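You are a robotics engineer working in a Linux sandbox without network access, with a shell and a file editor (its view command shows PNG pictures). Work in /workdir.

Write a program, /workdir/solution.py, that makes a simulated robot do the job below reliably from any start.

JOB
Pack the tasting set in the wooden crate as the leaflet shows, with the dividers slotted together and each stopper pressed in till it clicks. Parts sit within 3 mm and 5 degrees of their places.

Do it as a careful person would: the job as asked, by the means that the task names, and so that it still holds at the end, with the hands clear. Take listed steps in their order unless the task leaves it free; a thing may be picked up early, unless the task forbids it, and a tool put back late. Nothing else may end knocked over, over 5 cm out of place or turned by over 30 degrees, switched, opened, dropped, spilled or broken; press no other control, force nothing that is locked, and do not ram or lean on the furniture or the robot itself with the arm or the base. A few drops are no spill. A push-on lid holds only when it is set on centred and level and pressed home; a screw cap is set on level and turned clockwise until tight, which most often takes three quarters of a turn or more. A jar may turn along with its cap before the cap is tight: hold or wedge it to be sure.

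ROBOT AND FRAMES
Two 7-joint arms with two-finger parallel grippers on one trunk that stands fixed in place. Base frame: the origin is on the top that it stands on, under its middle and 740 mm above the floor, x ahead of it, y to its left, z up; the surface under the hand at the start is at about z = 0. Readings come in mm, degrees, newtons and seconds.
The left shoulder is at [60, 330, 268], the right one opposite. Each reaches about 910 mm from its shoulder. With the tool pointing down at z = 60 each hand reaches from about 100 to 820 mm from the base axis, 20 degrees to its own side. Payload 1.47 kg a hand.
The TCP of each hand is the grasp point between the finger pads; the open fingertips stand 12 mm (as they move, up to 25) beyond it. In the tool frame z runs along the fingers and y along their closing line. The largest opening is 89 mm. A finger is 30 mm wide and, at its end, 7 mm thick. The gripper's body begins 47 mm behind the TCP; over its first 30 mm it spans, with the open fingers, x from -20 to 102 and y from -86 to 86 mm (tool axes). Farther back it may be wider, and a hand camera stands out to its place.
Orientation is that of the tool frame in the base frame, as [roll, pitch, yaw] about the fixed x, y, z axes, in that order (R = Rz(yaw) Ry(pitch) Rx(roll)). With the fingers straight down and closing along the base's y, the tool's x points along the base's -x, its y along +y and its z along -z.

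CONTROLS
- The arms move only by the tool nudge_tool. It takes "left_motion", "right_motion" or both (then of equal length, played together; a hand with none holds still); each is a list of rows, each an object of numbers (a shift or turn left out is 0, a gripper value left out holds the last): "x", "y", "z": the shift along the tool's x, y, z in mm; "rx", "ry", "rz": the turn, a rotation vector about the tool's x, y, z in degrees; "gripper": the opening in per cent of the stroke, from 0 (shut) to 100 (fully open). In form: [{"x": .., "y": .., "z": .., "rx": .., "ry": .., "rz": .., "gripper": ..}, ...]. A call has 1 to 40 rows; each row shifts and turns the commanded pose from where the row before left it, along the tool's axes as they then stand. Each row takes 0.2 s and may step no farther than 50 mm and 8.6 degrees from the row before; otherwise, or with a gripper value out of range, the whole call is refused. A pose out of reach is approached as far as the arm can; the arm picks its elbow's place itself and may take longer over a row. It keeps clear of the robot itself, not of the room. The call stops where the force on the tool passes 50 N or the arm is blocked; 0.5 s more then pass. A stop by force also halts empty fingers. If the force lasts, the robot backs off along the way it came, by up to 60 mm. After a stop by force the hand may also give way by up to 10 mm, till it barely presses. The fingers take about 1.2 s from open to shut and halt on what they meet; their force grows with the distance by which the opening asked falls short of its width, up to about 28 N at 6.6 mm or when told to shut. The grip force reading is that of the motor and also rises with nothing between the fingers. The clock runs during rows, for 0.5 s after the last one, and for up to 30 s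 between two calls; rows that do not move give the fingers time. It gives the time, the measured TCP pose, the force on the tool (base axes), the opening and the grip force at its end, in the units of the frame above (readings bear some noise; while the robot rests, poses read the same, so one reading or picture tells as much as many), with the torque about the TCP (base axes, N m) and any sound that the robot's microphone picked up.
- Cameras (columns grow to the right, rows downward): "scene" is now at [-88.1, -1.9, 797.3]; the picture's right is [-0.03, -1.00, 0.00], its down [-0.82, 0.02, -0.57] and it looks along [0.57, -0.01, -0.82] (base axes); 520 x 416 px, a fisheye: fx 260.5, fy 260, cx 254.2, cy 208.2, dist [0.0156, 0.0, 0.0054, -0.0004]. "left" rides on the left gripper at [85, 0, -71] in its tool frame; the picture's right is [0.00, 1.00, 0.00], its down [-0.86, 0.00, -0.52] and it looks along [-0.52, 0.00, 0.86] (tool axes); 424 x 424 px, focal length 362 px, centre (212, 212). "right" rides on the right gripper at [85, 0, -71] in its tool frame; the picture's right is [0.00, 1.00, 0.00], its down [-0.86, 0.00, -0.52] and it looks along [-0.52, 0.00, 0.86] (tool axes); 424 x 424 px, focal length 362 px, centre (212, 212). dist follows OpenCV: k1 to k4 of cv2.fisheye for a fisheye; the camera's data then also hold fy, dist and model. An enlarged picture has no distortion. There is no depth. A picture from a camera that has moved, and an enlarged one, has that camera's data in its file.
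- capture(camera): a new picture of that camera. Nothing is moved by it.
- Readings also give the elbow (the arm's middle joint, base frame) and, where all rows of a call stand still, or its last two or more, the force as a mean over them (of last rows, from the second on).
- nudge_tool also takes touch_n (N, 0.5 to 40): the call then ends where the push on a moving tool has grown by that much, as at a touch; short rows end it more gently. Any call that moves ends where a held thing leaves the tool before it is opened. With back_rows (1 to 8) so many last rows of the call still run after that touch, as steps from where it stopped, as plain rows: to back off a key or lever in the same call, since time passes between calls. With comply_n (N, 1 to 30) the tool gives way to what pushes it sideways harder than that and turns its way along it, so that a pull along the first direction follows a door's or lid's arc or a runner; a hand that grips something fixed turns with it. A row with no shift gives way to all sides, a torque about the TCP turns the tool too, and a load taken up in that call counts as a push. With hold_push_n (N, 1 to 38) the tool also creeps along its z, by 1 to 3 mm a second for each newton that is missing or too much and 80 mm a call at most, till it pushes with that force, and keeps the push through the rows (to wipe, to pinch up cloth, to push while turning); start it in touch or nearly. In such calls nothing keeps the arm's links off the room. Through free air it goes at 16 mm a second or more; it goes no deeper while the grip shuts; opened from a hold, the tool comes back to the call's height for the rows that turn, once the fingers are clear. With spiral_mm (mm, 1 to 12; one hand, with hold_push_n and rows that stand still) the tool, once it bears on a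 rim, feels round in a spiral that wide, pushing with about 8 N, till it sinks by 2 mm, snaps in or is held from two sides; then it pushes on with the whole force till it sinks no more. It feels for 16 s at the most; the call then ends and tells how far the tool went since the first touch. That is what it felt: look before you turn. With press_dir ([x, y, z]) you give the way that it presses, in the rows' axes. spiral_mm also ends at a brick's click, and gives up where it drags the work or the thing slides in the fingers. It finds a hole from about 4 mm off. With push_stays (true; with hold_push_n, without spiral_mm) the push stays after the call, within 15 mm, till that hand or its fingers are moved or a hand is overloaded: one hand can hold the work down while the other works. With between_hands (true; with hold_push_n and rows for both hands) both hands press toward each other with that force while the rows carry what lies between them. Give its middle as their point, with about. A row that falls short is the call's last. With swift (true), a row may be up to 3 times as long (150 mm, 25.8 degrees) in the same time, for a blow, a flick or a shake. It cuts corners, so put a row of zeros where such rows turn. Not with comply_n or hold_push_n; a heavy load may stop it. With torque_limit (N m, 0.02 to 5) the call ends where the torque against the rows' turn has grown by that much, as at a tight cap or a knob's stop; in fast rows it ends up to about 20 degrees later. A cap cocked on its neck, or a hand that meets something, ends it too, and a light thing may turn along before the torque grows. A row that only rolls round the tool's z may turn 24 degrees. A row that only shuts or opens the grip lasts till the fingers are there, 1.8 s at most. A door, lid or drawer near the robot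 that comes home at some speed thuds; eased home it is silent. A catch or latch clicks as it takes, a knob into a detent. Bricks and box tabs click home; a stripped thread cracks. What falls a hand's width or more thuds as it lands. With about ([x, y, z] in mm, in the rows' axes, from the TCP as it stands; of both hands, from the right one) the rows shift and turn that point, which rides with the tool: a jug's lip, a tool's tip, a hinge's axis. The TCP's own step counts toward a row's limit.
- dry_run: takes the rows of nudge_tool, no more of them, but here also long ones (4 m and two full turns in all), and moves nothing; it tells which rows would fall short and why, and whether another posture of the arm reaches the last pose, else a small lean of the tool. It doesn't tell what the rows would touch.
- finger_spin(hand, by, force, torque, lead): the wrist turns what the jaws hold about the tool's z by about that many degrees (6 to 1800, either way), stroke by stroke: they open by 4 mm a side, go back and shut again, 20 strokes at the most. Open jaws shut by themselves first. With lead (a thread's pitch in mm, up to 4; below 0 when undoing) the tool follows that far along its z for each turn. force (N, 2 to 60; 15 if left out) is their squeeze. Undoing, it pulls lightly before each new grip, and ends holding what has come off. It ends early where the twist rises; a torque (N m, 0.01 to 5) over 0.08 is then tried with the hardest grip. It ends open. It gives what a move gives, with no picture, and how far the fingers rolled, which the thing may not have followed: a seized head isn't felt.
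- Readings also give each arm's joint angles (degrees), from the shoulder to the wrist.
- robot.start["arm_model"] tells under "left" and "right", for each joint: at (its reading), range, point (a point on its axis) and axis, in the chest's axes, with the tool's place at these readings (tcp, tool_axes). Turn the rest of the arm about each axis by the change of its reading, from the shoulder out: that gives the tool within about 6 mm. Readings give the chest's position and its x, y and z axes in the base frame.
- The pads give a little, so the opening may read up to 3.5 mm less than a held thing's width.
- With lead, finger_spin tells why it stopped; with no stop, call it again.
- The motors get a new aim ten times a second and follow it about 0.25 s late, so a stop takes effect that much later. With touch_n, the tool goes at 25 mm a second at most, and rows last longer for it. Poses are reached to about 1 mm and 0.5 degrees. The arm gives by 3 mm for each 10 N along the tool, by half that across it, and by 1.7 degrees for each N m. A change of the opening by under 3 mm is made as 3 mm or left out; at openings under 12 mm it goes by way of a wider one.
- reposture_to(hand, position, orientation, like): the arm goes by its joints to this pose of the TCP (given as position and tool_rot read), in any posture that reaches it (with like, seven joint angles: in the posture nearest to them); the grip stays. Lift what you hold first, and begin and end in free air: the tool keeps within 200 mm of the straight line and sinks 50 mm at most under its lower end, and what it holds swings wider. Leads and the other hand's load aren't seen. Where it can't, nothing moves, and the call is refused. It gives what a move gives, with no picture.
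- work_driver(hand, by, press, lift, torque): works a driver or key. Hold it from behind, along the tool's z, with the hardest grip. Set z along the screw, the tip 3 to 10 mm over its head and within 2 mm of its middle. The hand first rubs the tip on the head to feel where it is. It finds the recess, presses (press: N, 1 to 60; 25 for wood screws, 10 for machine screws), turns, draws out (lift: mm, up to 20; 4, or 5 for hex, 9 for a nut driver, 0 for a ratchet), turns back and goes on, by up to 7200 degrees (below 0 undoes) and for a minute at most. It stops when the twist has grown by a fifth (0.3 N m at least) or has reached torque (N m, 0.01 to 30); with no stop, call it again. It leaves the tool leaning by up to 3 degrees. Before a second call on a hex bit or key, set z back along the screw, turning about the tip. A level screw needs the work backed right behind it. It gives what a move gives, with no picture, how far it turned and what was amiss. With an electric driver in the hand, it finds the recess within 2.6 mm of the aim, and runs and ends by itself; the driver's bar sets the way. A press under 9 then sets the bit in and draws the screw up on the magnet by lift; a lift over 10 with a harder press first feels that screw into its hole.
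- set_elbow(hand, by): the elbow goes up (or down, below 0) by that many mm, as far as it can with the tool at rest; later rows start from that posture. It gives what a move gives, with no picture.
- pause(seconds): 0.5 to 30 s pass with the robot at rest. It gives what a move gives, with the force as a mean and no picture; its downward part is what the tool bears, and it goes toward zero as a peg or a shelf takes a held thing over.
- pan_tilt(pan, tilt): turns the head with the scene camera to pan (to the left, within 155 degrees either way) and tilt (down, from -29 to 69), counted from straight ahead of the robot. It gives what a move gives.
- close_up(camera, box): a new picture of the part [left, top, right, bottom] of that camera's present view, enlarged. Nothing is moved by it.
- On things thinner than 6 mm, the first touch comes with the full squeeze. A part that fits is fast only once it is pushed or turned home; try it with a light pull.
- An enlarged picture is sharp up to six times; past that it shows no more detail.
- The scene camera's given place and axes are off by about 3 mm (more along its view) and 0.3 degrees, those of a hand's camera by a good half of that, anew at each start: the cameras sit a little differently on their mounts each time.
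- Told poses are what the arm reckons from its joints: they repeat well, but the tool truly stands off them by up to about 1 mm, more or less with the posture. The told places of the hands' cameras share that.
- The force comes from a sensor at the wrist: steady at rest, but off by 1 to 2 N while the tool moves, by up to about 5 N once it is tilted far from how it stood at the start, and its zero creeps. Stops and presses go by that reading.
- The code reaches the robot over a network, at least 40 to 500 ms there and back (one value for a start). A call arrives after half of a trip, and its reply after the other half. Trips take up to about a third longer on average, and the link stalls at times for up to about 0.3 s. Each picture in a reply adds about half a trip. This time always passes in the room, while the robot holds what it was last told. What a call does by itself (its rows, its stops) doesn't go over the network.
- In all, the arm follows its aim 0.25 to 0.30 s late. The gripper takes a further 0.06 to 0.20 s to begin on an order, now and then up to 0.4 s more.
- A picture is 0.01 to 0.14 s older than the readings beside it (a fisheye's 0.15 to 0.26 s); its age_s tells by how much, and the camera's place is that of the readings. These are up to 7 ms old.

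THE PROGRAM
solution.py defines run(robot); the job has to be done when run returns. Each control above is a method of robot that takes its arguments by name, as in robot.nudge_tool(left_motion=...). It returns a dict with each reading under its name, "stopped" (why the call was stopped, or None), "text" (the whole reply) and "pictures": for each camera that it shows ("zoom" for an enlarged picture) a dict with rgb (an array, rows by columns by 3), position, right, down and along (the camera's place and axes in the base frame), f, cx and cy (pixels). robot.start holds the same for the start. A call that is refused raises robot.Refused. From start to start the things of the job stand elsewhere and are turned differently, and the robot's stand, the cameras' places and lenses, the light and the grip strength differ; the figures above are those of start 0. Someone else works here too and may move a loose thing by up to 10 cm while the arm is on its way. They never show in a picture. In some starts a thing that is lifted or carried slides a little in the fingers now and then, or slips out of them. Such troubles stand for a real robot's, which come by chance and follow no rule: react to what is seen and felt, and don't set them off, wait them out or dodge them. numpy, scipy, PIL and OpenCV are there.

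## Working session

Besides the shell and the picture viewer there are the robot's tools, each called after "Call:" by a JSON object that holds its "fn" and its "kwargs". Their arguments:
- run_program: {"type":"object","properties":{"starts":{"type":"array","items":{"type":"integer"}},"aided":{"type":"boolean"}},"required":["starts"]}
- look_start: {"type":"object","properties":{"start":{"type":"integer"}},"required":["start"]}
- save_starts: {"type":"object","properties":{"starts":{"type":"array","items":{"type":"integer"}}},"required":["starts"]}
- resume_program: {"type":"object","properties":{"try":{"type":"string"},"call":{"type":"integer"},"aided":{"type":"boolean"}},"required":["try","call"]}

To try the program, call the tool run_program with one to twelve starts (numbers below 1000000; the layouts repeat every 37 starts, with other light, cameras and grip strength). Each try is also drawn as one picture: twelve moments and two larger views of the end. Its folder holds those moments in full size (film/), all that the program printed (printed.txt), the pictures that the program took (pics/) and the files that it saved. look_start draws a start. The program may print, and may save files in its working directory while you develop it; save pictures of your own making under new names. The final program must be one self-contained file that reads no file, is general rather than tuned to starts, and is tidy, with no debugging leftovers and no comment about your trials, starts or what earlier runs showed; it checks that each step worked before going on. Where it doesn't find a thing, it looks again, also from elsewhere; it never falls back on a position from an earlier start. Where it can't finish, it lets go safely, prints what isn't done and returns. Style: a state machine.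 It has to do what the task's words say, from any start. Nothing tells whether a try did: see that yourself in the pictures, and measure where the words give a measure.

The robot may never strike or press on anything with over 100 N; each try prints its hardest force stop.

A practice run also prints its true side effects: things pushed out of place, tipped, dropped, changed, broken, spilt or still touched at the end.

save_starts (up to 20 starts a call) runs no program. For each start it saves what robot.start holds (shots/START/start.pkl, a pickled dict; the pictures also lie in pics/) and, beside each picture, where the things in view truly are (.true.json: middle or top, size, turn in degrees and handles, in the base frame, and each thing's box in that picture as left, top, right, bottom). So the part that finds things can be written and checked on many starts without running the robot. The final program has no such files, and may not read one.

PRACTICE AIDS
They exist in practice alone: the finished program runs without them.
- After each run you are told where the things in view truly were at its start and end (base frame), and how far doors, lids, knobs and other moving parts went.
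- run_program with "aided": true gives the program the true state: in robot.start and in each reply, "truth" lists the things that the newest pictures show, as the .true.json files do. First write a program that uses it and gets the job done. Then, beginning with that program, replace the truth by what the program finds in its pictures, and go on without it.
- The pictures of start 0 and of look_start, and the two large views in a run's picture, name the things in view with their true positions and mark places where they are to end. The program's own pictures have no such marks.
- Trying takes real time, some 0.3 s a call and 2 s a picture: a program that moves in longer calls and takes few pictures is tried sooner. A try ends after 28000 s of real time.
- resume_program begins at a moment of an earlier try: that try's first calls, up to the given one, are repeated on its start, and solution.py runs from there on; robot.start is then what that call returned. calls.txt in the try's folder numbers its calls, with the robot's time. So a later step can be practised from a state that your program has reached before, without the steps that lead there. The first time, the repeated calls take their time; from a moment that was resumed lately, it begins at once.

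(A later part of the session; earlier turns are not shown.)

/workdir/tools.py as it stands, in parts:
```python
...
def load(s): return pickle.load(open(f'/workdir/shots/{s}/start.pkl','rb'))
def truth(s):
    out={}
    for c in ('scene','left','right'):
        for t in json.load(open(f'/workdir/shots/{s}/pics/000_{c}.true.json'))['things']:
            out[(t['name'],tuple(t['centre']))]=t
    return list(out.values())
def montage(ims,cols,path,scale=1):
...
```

View /workdir/tmp/m.png

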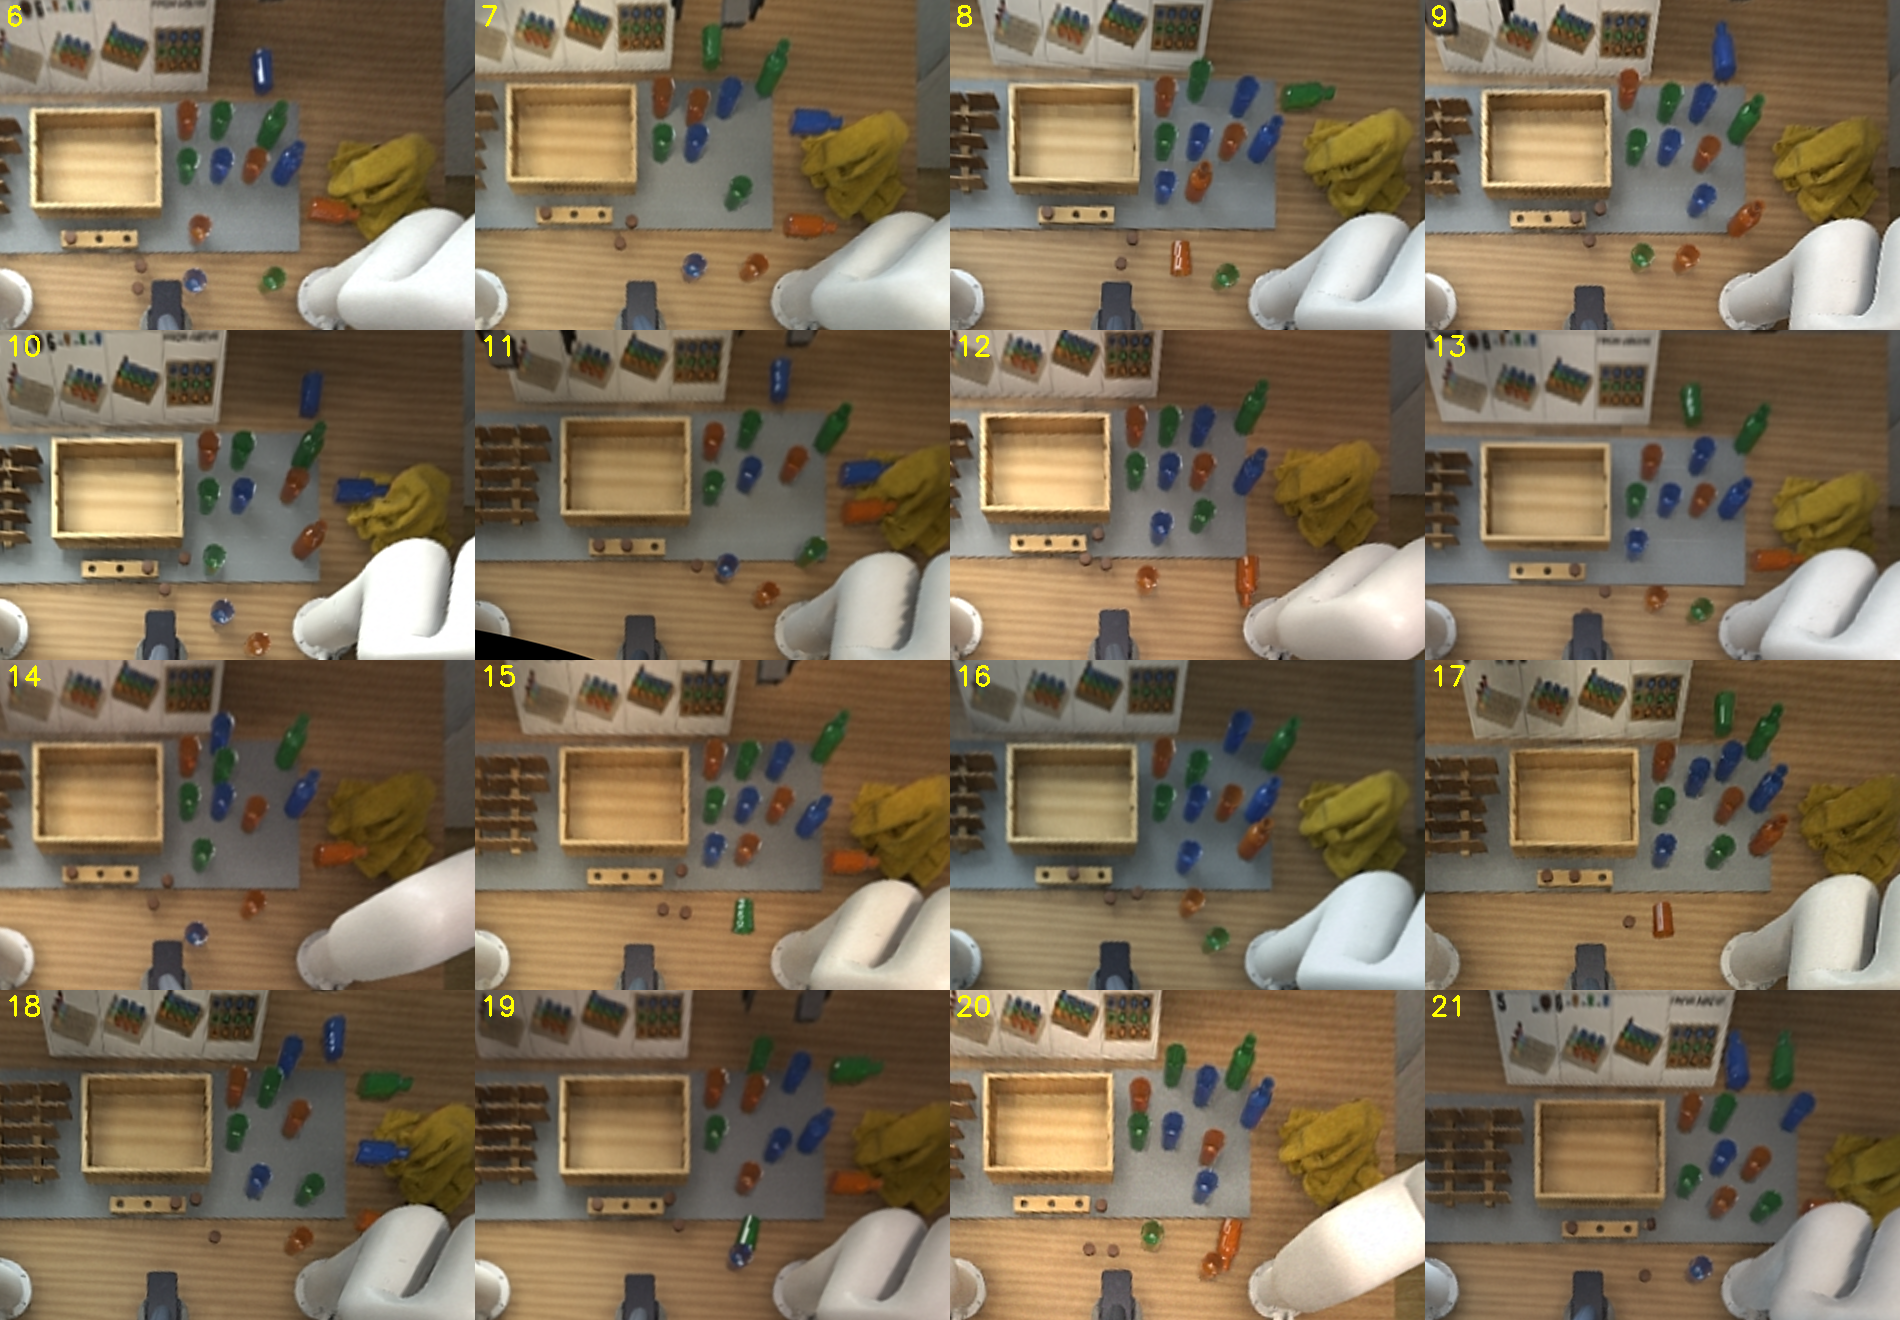

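View /workdir/tmp/m2.png

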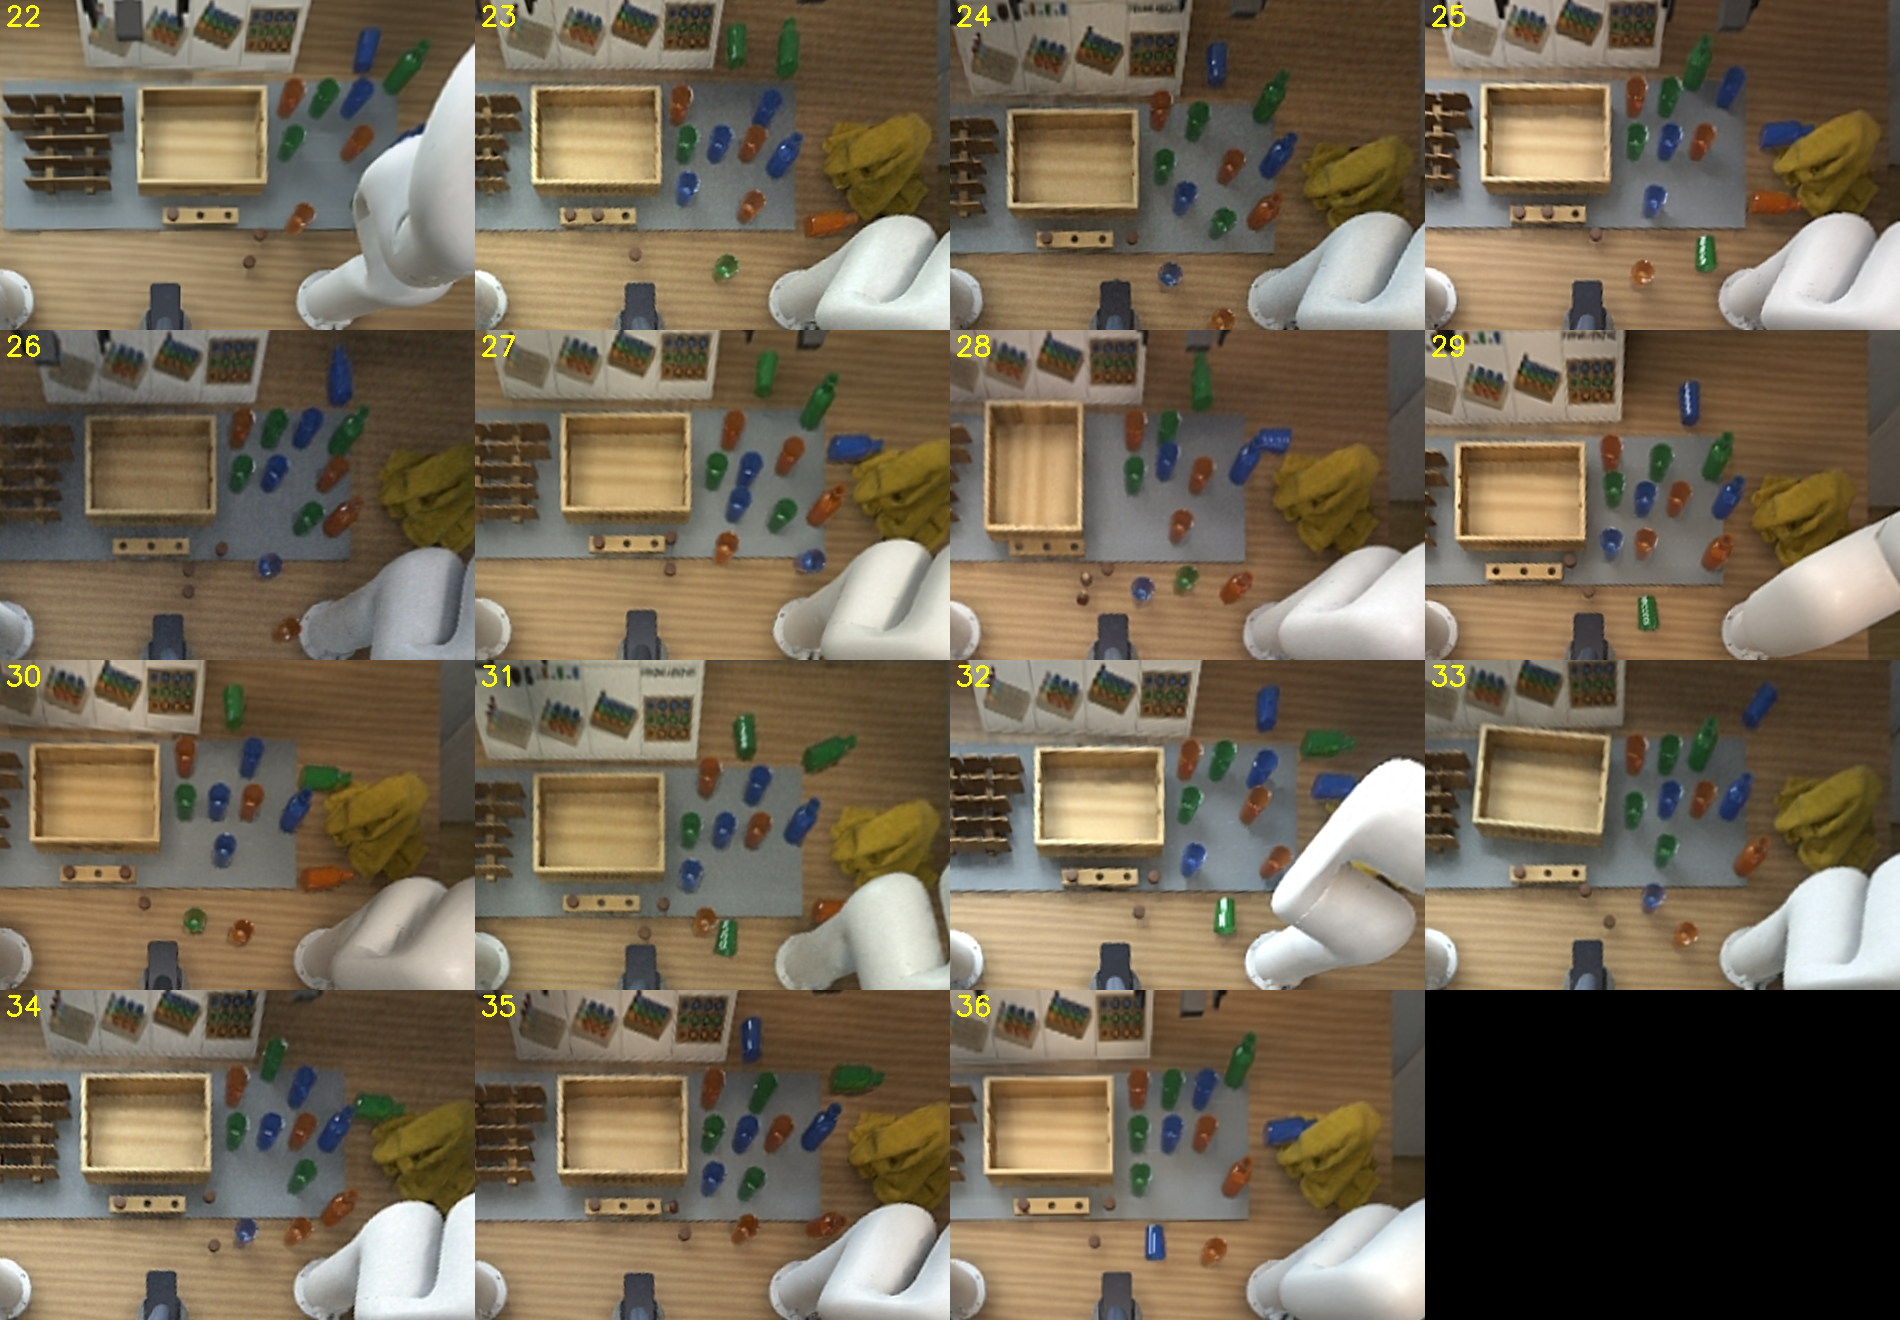

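```bash
cd /workdir; cat > base.py <<'E'
import numpy as np, cv2, pickle, math
from scipy.spatial.transform import Rotation as Rot
def rpy(a): return Rot.from_euler('xyz',a,degrees=True).as_matrix()
def down(yaw=0,lean=0):
    return Rot.from_euler('z',yaw,degrees=True).as_matrix()@Rot.from_euler('y',lean,degrees=True).as_matrix()@np.diag([-1.,1,-1])
class B:
    def __init__(s,robot):
        s.r=robot; s.last=robot.start; s.n=0
    def pose(s,h): return np.array(s.last[h+'_position'],float), rpy(s.last[h+'_tool_rot'])
    def rows(s,h,p,R=None,step=45,g=None):
        p0,R0=s.pose(h); p=np.array(p,float); R=R0 if R is None else R
        rv=Rot.from_matrix(R0.T@R).as_rotvec()
        n=max(1,math.ceil(np.linalg.norm(p-p0)/step),math.ceil(np.degrees(np.linalg.norm(rv))/8))
        out=[]
        for i in range(n):
            Ri=R0@Rot.from_rotvec(rv*i/n).as_matrix()
            d=Ri.T@(p-p0)/n; w=np.degrees(rv)/n
            r=dict(x=d[0],y=d[1],z=d[2],rx=w[0],ry=w[1],rz=w[2])
            r={k:float(v) for k,v in r.items()}
            if g is not None: r['gripper']=g
            out.append(r)
        return out
    def go(s,h,p,R=None,step=45,g=None,**kw):
        s.last=s.r.nudge_tool(**{h+'_motion':s.rows(h,p,R,step,g)},**kw)
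        print('go',h,np.round(p,1),s.last[h+'_position'],s.last[h+'_tool_rot'],s.last['stopped'],s.last['clock'],list(s.last.get('pictures',{})))
        return s.last
    def save(s,name,res):
        pickle.dump(res,open(name+'.pkl','wb'))
E
cat base.py > solution.py; cat >> solution.py <<'E'
def run(robot):
    b=B(robot)
    r=b.go('left',[330,480,300],down(0)); print(r['text'])
    r=b.go('right',[330,-420,300],down(0))
    r=robot.pan_tilt(pan=12,tilt=45); print(r['text']); print(r.keys())
    r=robot.capture(camera='scene'); print(r['text']); print(r.keys()); b.save('scene',r)
    cam=r['pictures']['scene']
    r=robot.close_up(camera='scene',box=[180,130,390,290]); print(r['text']); b.save('z0',r)
    r=robot.close_up(camera='scene',box=[200,150,290,220]); b.save('z1',r)
    r=robot.close_up(camera='scene',box=[280,150,370,220]); b.save('z2',r)
    r=robot.close_up(camera='scene',box=[200,200,290,270]); b.save('z3',r)
    r=robot.close_up(camera='scene',box=[280,200,370,270]); b.save('z4',r)
    r=b.go('left',[300,390,200],down(0)); 
    r=robot.capture(camera='left'); b.save('l0',r)
    r=b.go('left',[300,130,200],down(0)); 
    r=robot.capture(camera='left'); b.save('l1',r)
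    r=robot.close_up(camera='left',box=[0,0,424,424]); b.save('l2',r); print(r['text'])
    r=b.go('left',[150,60,150],down(0)); 
    r=robot.capture(camera='left'); b.save('l3',r)
E
```

```text
(no output)
```

Call:
{"fn": "run_program", "kwargs": {"starts": [0], "aided": true}}

```text
start 0: the program ran to its end; ended at 12 s after 16 calls; force stops 0; side effects: none; picture: runs/004_start0/film.png
truly, at the start (base frame, mm): wooden crate middle [315.0, 130.0, 35.0], turned -90.0 degrees; long divider middle [355.0, 398.0, 32.0], turned -90.0 degrees; long divider middle [395.0, 398.0, 32.0], turned -90.0 degrees; short divider middle [235.0, 390.0, 32.0], turned -90.0 degrees; short divider middle [275.0, 390.0, 32.0], turned -90.0 degrees; short divider middle [315.0, 390.0, 32.0], turned -90.0 degrees; blue bottle middle [309.0, -264.0, 57.0], turned 121.0 degrees; blue shot glass middle [180.0, -100.0, 39.0], turned -58.0 degrees; blue shot glass middle [272.0, -108.0, 39.0], turned -18.0 degrees; blue shot glass middle [363.0, -172.0, 39.0], turned -92.0 degrees; green bottle middle [383.0, -264.0, 57.0], turned -152.0 degrees; green shot glass middle [77.0, -59.0, 30.0], turned 83.0 degrees; green shot glass middle [314.0, -35.0, 39.0], turned 107.0 degrees; green shot glass middle [394.0, -106.0, 39.0], turned 90.0 degrees; orange bottle middle [232.0, -249.0, 57.0], turned -92.0 degrees; orange shot glass middle [394.0, -42.0, 39.0], turned 90.0 degrees
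truly, at the end (base frame, mm): wooden crate middle [315.0, 130.0, 35.0], turned -90.0 degrees; long divider middle [355.0, 398.0, 32.0], turned -90.0 degrees; long divider middle [395.0, 398.0, 32.0], turned -90.0 degrees; short divider middle [235.0, 390.0, 32.0], turned -90.0 degrees; short divider middle [275.0, 390.0, 32.0], turned -90.0 degrees; short divider middle [315.0, 390.0, 32.0], turned -90.0 degrees; blue bottle middle [309.0, -264.0, 57.0], turned 121.0 degrees; blue shot glass middle [180.0, -100.0, 39.0], turned -58.0 degrees; blue shot glass middle [272.0, -108.0, 39.0], turned -18.0 degrees; blue shot glass middle [363.0, -172.0, 39.0], turned -92.0 degrees; green bottle middle [383.0, -264.0, 57.0], turned -152.0 degrees; green shot glass middle [77.0, -59.0, 30.0], turned 83.0 degrees; green shot glass middle [314.0, -35.0, 39.0], turned 107.0 degrees; green shot glass middle [394.0, -106.0, 39.0], turned 90.0 degrees; orange bottle middle [232.0, -249.0, 57.0], turned -92.0 degrees; orange shot glass middle [394.0, -42.0, 39.0], turned 90.0 degrees
 [330.0, 479.5, 299.8] [-180.0, 0.0, -180.0] None 1.8 []
clock: 1.8
left_position: [330.0, 479.5, 299.8]
left_tool_rot: [-180.0, 0.0, -180.0]
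left_wrist_force: [-0.3, -0.1, 0.1]
left_wrist_torque: [0.01, -0.06, 0.01]
left_finger_gap: 88.8
left_finger_force: 0.0
left_joint angles: [54.5, -68.5, -46.6, 130.7, -44.2, 104.1, -160.1]
left_elbow: [-59.9, 563.0, 409.0]
right_position: [380.1, -93.5, 343.7]
right_tool_rot: [-179.9, 0.0, 179.9]
right_wrist_force: [0.1, 0.1, -0.1]
right_wrist_torque: [-0.02, 0.02, 0.0]
right_finger_gap: 88.8
right_finger_force: 0.0
right_joint angles: [45.9, -15.6, -8.0, 113.9, -2.3, 81.7, -141.4]
right_elbow: [45.1, -356.1, 563.9]
left joints allow a turn about the tool's z of: [50.0, -360.0]
chest position: [0.0, -0.1, 267.7]
chest axes: [[1.0, 0.0001, 0.0], [-0.0001, 1.0, 0.0], [0.0, 0.0, 1.0]]
head pan, tilt: [-1.5, 55.3]
go right [ 330 -420  300] [330.0, -420.2, 300.5] [-180.0, -0.1, 179.9] None 4.1 []
clock: 5.3
left_position: [329.9, 479.6, 299.8]
left_tool_rot: [-180.0, 0.0, -180.0]
left_wrist_force: [-0.3, 0.0, 0.0]
left_wrist_torque: [-0.01, -0.05, 0.01]
left_finger_gap: 88.8
left_finger_force: 0.0
left_joint angles: [54.5, -68.4, -46.6, 130.7, -44.2, 104.1, -160.1]
left_elbow: [-59.1, 563.0, 409.1]
right_position: [330.0, -420.1, 300.4]
right_tool_rot: [-179.9, -0.1, 179.9]
right_wrist_force: [-0.1, 0.0, 0.0]
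right_wrist_torque: [-0.01, -0.01, -0.01]
right_finger_gap: 88.8
right_finger_force: 0.0
right_joint angles: [40.1, -54.1, -37.6, 136.3, -29.7, 91.2, -164.8]
right_elbow: [-82.0, -491.9, 474.0]
chest position: [0.0, -0.1, 267.7]
chest axes: [[1.0, 0.0, 0.0], [0.0, 1.0, 0.0], [0.0, 0.0, 1.0]]
head pan, tilt: [12.0, 45.1]
dict_keys(['stopped', 'text', 'clock', 'left_position', 'left_tool_rot', 'left_wrist_force', 'left_wrist_torque', 'left_finger_gap', 'left_finger_force', 'left_joint angles', 'left_elbow', 'right_position', 'right_tool_rot', 'right_wrist_force', 'right_wrist_torque', 'right_finger_gap', 'right_finger_force', 'right_joint angles', 'right_elbow', 'chest position', 'chest axes', 'head pan, tilt', 'truth', 'pictures'])
taken
dict_keys(['stopped', 'text', 'taken', 'truth', 'pictures'])
2.23 times; it has an f, cx and cy of its own
go left [300 390 200] [299.9, 390.1, 200.0] [179.9, -0.1, -180.0] None 7.4 []
go left [300 130 200] [300.3, 131.6, 200.6] [-180.0, 0.0, -180.0] None 10.1 []
1.00 times; it has an f, cx and cy of its own
go left [150  60 150] [150.2, 58.4, 149.5] [179.9, 0.0, -180.0] None 12.4 []
```

```bash
cd /workdir; ls -R runs/004_start0 | head -70; cat runs/004_start0/calls.txt | cut -c1-200; python3 -c "
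from tools import *
L=lambda n: list(pickle.load(open('runs/004_start0/'+n+'.pkl','rb'))['pictures'].values())[0]
for n in ['scene','z0','z1','l2']: print(n,{k:(v if k!='rgb' else v.shape) for k,v in L(n).items()})
montage([L(n)['rgb'] for n in ['scene','z0','z1','z2','z3','z4']],3,'tmp/m.png',1)
montage([L(n)['rgb'] for n in ['l0','l1','l3']],3,'tmp/m2.png',1.5)
"
```

```text
runs/004_start0:
calls.txt
film
film.png
l0.pkl
l1.pkl
l2.pkl
l3.pkl
pics
printed.txt
scene.pkl
solution.py
z0.pkl
z1.pkl
z2.pkl
z3.pkl
z4.pkl

runs/004_start0/film:
00_0s.png
01_0s.png
02_5s.png
03_5s.png
04_5s.png
05_5s.png
06_5s.png
07_12s.png
08_12s.png
09_12s.png
10_12s.png
11_12s.png

runs/004_start0/pics:
000_left.json
000_left.png
000_right.json
000_right.png
000_scene.json
000_scene.png
005_scene.json
005_scene.png
006_zoom.json
006_zoom.png
007_zoom.json
007_zoom.png
008_zoom.json
008_zoom.png
009_zoom.json
009_zoom.png
010_zoom.json
010_zoom.png
012_left.json
012_left.png
014_left.json
014_left.png
015_zoom.json
015_zoom.png
018_left.json
018_left.png
1 1.8 s nudge_tool
2 4.1 s nudge_tool
3 5.3 s pan_tilt
4 5.4 s capture
5 5.5 s close_up
6 5.5 s close_up
7 5.6 s close_up
8 5.7 s close_up
9 5.8 s close_up
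10 7.4 s nudge_tool
11 7.4 s capture
12 10.1 s nudge_tool
13 10.1 s capture
14 10.2 s close_up
15 12.4 s nudge_tool
16 12.4 s capture
scene {'position': array([-80.5,  16.9, 811. ]), 'right': array([ 0.2082, -0.9781,  0.    ]), 'down': array([-0.6926, -0.1474, -0.7061]), 'along': array([ 0.6906,  0.147 , -0.7081]), 'f': 260.5, 'cx': 254.2, 'cy': 208.2, 'fy': 260.0, 'dist': array([ 0.0156,  0.    ,  0.0054, -0.0004]), 'model': 'fisheye', 'age_s': 0.219, 'rgb': (416, 520, 3)}
z0 {'position': array([-80.5,  16.9, 811. ]), 'right': array([ 0.2082, -0.9781,  0.    ]), 'down': array([-0.6926, -0.1474, -0.7061]), 'along': array([ 0.6906,  0.147 , -0.7081]), 'f': 581.1, 'cx': 175.4, 'cy': 254.8, 'age_s': 0.223, 'rgb': (520, 520, 3)}
z1 {'position': array([-80.5,  16.9, 811. ]), 'right': array([ 0.2082, -0.9781,  0.    ]), 'down': array([-0.6926, -0.1475, -0.7061]), 'along': array([ 0.6906,  0.147 , -0.7081]), 'f': 1465.5, 'cx': 314.1, 'cy': 395.2, 'age_s': 0.213, 'rgb': (520, 520, 3)}
l2 {'position': array([214.7, 131.2, 271.2]), 'right': array([0.0013, 1.    , 0.0014]), 'down': array([ 0.8558, -0.0019,  0.5174]), 'along': array([ 5.174e-01,  5.000e-04, -8.558e-01]), 'f': 362.5, 'cx': 212.0, 'cy': 212.0, 'age_s': 0.042, 'rgb': (424, 424, 3)}
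```

View /workdir/tmp/m.png

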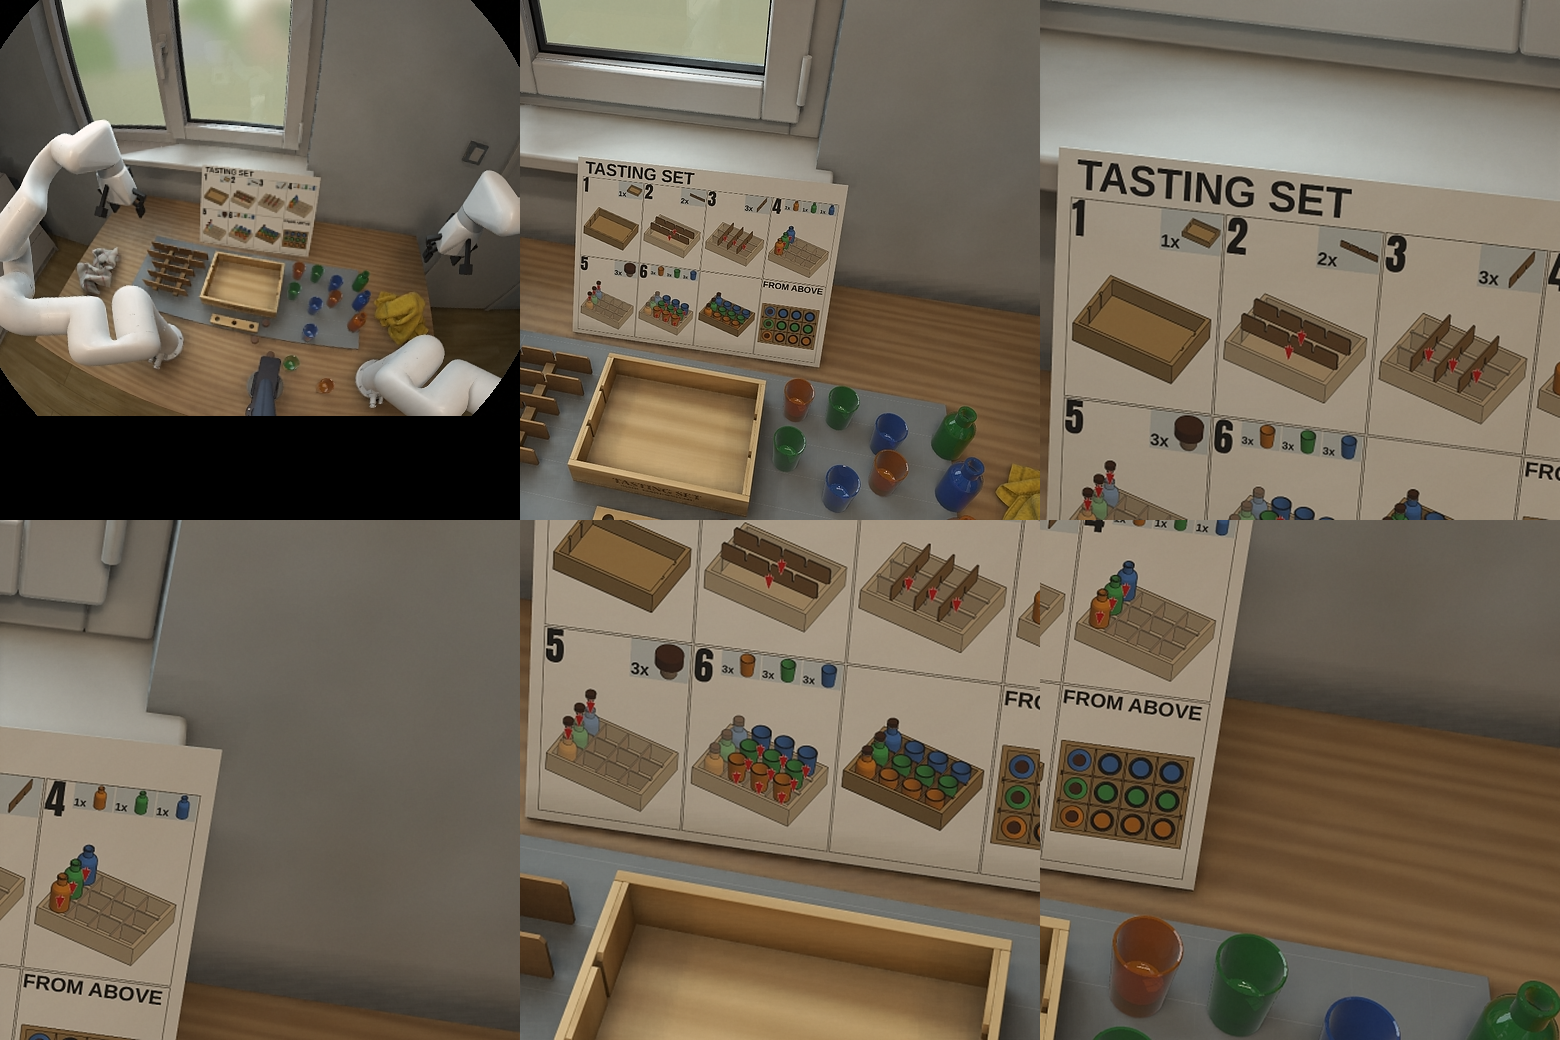

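View /workdir/tmp/m2.png

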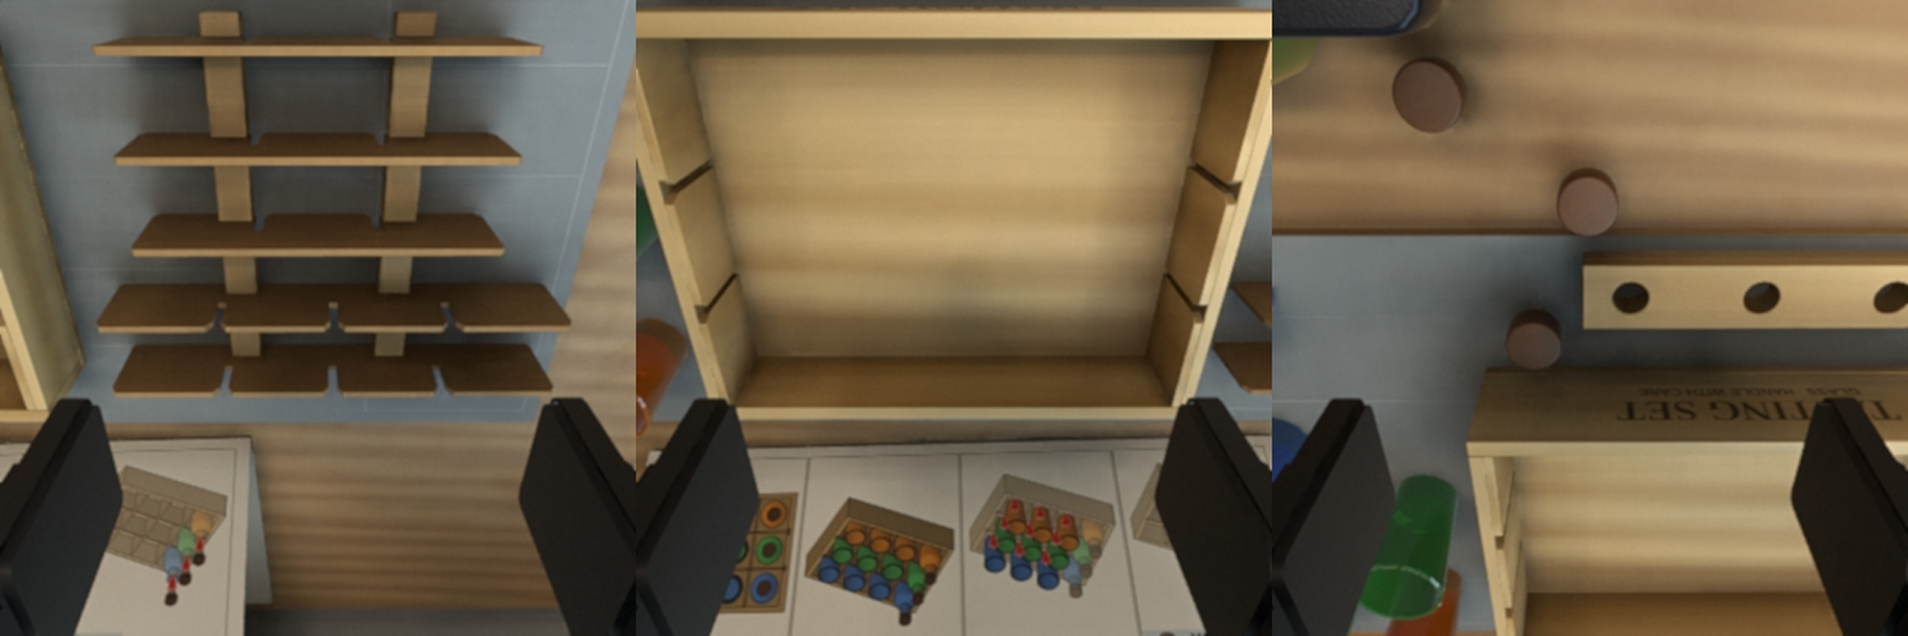

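Call:
{"fn": "look_start", "kwargs": {"start": 28}}

```text
clock: 0.0
left_position: [383.5, 258.9, 341.5]
left_tool_rot: [-180.0, 0.1, -180.0]
left_wrist_force: [0.0, 0.0, 0.0]
left_wrist_torque: [0.0, 0.0, 0.0]
left_finger_gap: 88.8
left_finger_force: 0.0
left_joint angles: [82.1, -48.4, -44.0, 122.8, -31.5, 95.3, -133.8]
left_elbow: [69.0, 526.9, 491.1]
right_position: [382.4, -84.2, 304.1]
right_tool_rot: [-179.9, 0.0, 179.9]
right_wrist_force: [0.0, 0.0, 0.0]
right_wrist_torque: [0.0, 0.0, 0.0]
right_finger_gap: 88.8
right_finger_force: 0.1
right_joint angles: [44.8, -14.4, -6.6, 119.3, -1.7, 75.0, -141.1]
right_elbow: [47.9, -349.9, 564.9]
chest position: [-0.0, 0.1, 267.8]
chest axes: [[1.0, 0.0, 0.0], [0.0, 1.0, 0.0], [0.0, 0.0, 1.0]]
head pan, tilt: [15.1, 68.8]
pictures: runs/005_start28/pics/000_scene.png, runs/005_start28/pics/000_right.png, runs/005_start28/pics/000_left.png
```

```bash
cd /workdir
python3 -c "
from tools import *
from scipy.spatial.transform import Rotation as Rot
np.set_printoptions(precision=3,suppress=True,linewidth=150)
for s in (0,7):
  d=load(s)
  for h in ('left','right'):
    m=d['arm_model'][h]
    T=np.eye(4); P=[];A=[]
    for q,p,a in zip(m['at'],m['point'],m['axis']):
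        a=np.array(a)/np.linalg.norm(a); p=np.array(p)
        P.append(T[:3,:3]@p+T[:3,3]); A.append(T[:3,:3]@a)
        R=Rot.from_rotvec(-np.radians(q)*a).as_matrix(); M=np.eye(4); M[:3,:3]=R; M[:3,3]=p-R@p
        T=T@M
    print(h); print(np.hstack([P,A]) if s==0 else '', T[:3,:3]@m['tcp']+T[:3,3], (T[:3,:3]@np.array(m['tool_axes']).T).round(2).tolist())
print([ (load(s)['chest position'], ) for s in range(5)])
"
```

```text
left
[[ 60.    330.      0.      0.      0.     -1.   ]
 [ 60.    330.      0.      0.      1.      0.   ]
 [ 60.043 330.034 293.064  -0.      0.     -1.   ]
 [112.561 330.001 292.998   0.      1.      0.   ]
 [ 35.072 330.022 635.474   0.      0.     -1.   ]
 [ 35.072 330.022 635.474  -0.      1.      0.   ]
 [-40.88  330.004 732.435  -0.      0.     -1.   ]] [-40.849 329.991 882.235] [[-1.0, 0.0, 0.0], [-0.0, -1.0, -0.0], [0.0, -0.0, 1.0]]
right
[[  60.    -330.       0.       0.       0.       1.   ]
 [  60.    -330.       0.       0.       1.       0.   ]
 [  60.06  -330.036  293.048    0.       0.       1.   ]
 [ 112.508 -329.956  293.035    0.       1.       0.   ]
 [  35.012 -330.032  635.59     0.      -0.       1.   ]
 [  35.012 -330.032  635.59     0.       1.       0.   ]
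 [ -40.966 -330.008  732.657    0.      -0.       1.   ]] [ -41.006 -330.012  882.458] [[-1.0, -0.0, 0.0], [0.0, -1.0, -0.0], [0.0, -0.0, 1.0]]
left
 [-41.012 330.001 882.312] [[-1.0, -0.0, 0.0], [0.0, -1.0, 0.0], [0.0, 0.0, 1.0]]
right
 [ -41.107 -329.941  882.325] [[-1.0, -0.0, 0.0], [0.0, -1.0, -0.0], [0.0, -0.0, 1.0]]
[([0.0, -0.1, 267.7],), ([0.1, -0.1, 268.1],), ([-0.0, -0.1, 268.0],), ([0.1, 0.2, 267.9],), ([0.0, -0.1, 267.9],)]
```

View /workdir/runs/004_start0/film.png

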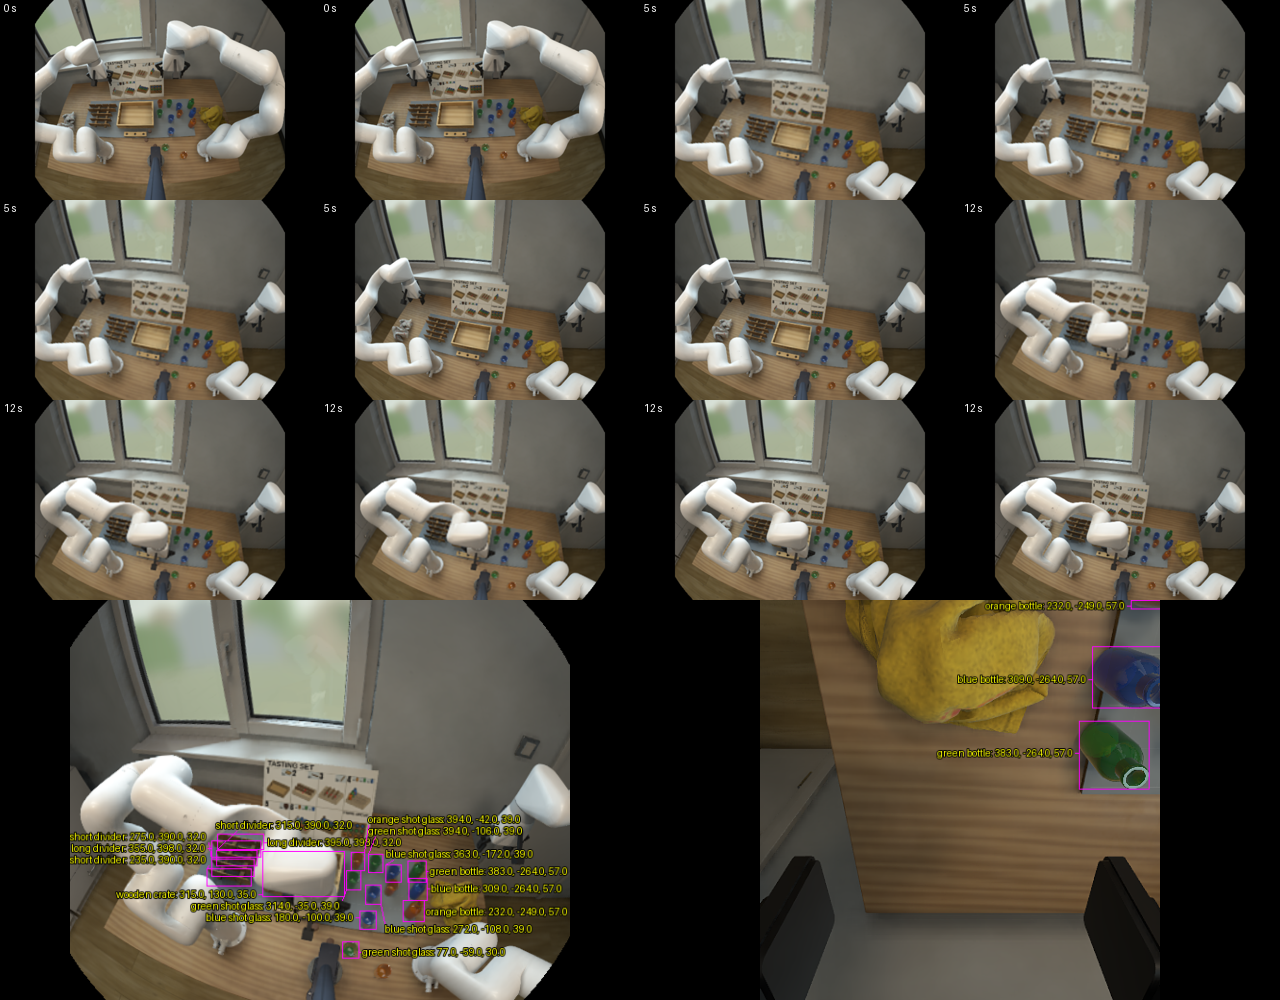

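```bash
cd /workdir; python3 -c "
from tools import *
for s in (28,33):
  print([t for t in truth(s) if 'crate' in t['name'] or 'divider' in t['name']][:2])
for s in range(37):
  T=truth(s); cr=[t for t in T if 'crate' in t['name']][0]
  print(s,cr['yaw'],[(t['name'][0],int(t['centre'][0]-cr['centre'][0]),int(t['centre'][1]-cr['centre'][1]),int(t['centre'][2]),int(t['yaw']),t['tilt']) for t in T if 'divider' in t['name']]) if s in (0,22,28,33) or any(t['yaw']!=-90 or t['tilt'] for t in T if 'divider' in t['name']) else None
montage([load(28)['pictures']['scene']['rgb'][90:270,130:400],load(33)['pictures']['scene']['rgb'][90:270,130:400]],2,'tmp/m.png',3)
"
```

```text
[{'name': 'wooden crate', 'centre': [365.0, 150.0, 35.0], 'size': [245.0, 184.0, 52.0], 'yaw': 0.0, 'tilt': 0, 'foot_top_z': [9.0, 61.0], 'box': [334, 0, 424, 213]}, {'name': 'long divider', 'centre': [405.0, 398.0, 32.0], 'size': [231.0, 3.0, 45.0], 'yaw': -90.0, 'tilt': 0, 'foot_top_z': [9.0, 54.0]}]
[{'name': 'wooden crate', 'centre': [388.0, 86.0, 35.0], 'size': [245.0, 184.0, 52.0], 'yaw': -96.0, 'tilt': 0, 'foot_top_z': [9.0, 61.0], 'box': [325, 0, 424, 162]}, {'name': 'long divider', 'centre': [405.0, 348.0, 32.0], 'size': [231.0, 3.0, 45.0], 'yaw': -90.0, 'tilt': 0, 'foot_top_z': [9.0, 54.0]}]
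0 -90.0 [('l', 40, 268, 32, -90, 0), ('l', 80, 268, 32, -90, 0), ('s', -80, 260, 32, -90, 0), ('s', -40, 260, 32, -90, 0), ('s', 0, 260, 32, -90, 0)]
22 -90.0 [('l', 40, 268, 32, -90, 0), ('l', 80, 268, 32, -90, 0), ('s', -80, 260, 32, -90, 0), ('s', -40, 260, 32, -90, 0), ('s', 0, 260, 32, -90, 0)]
28 0.0 [('l', 40, 248, 32, -90, 0), ('l', 80, 248, 32, -90, 0), ('s', -80, 240, 32, -90, 0), ('s', -40, 240, 32, -90, 0), ('s', 0, 240, 32, -90, 0)]
33 -96.0 [('l', 17, 262, 32, -90, 0), ('l', 57, 262, 32, -90, 0), ('s', -103, 254, 32, -90, 0), ('s', -63, 254, 32, -90, 0), ('s', -23, 254, 32, -90, 0)]
```

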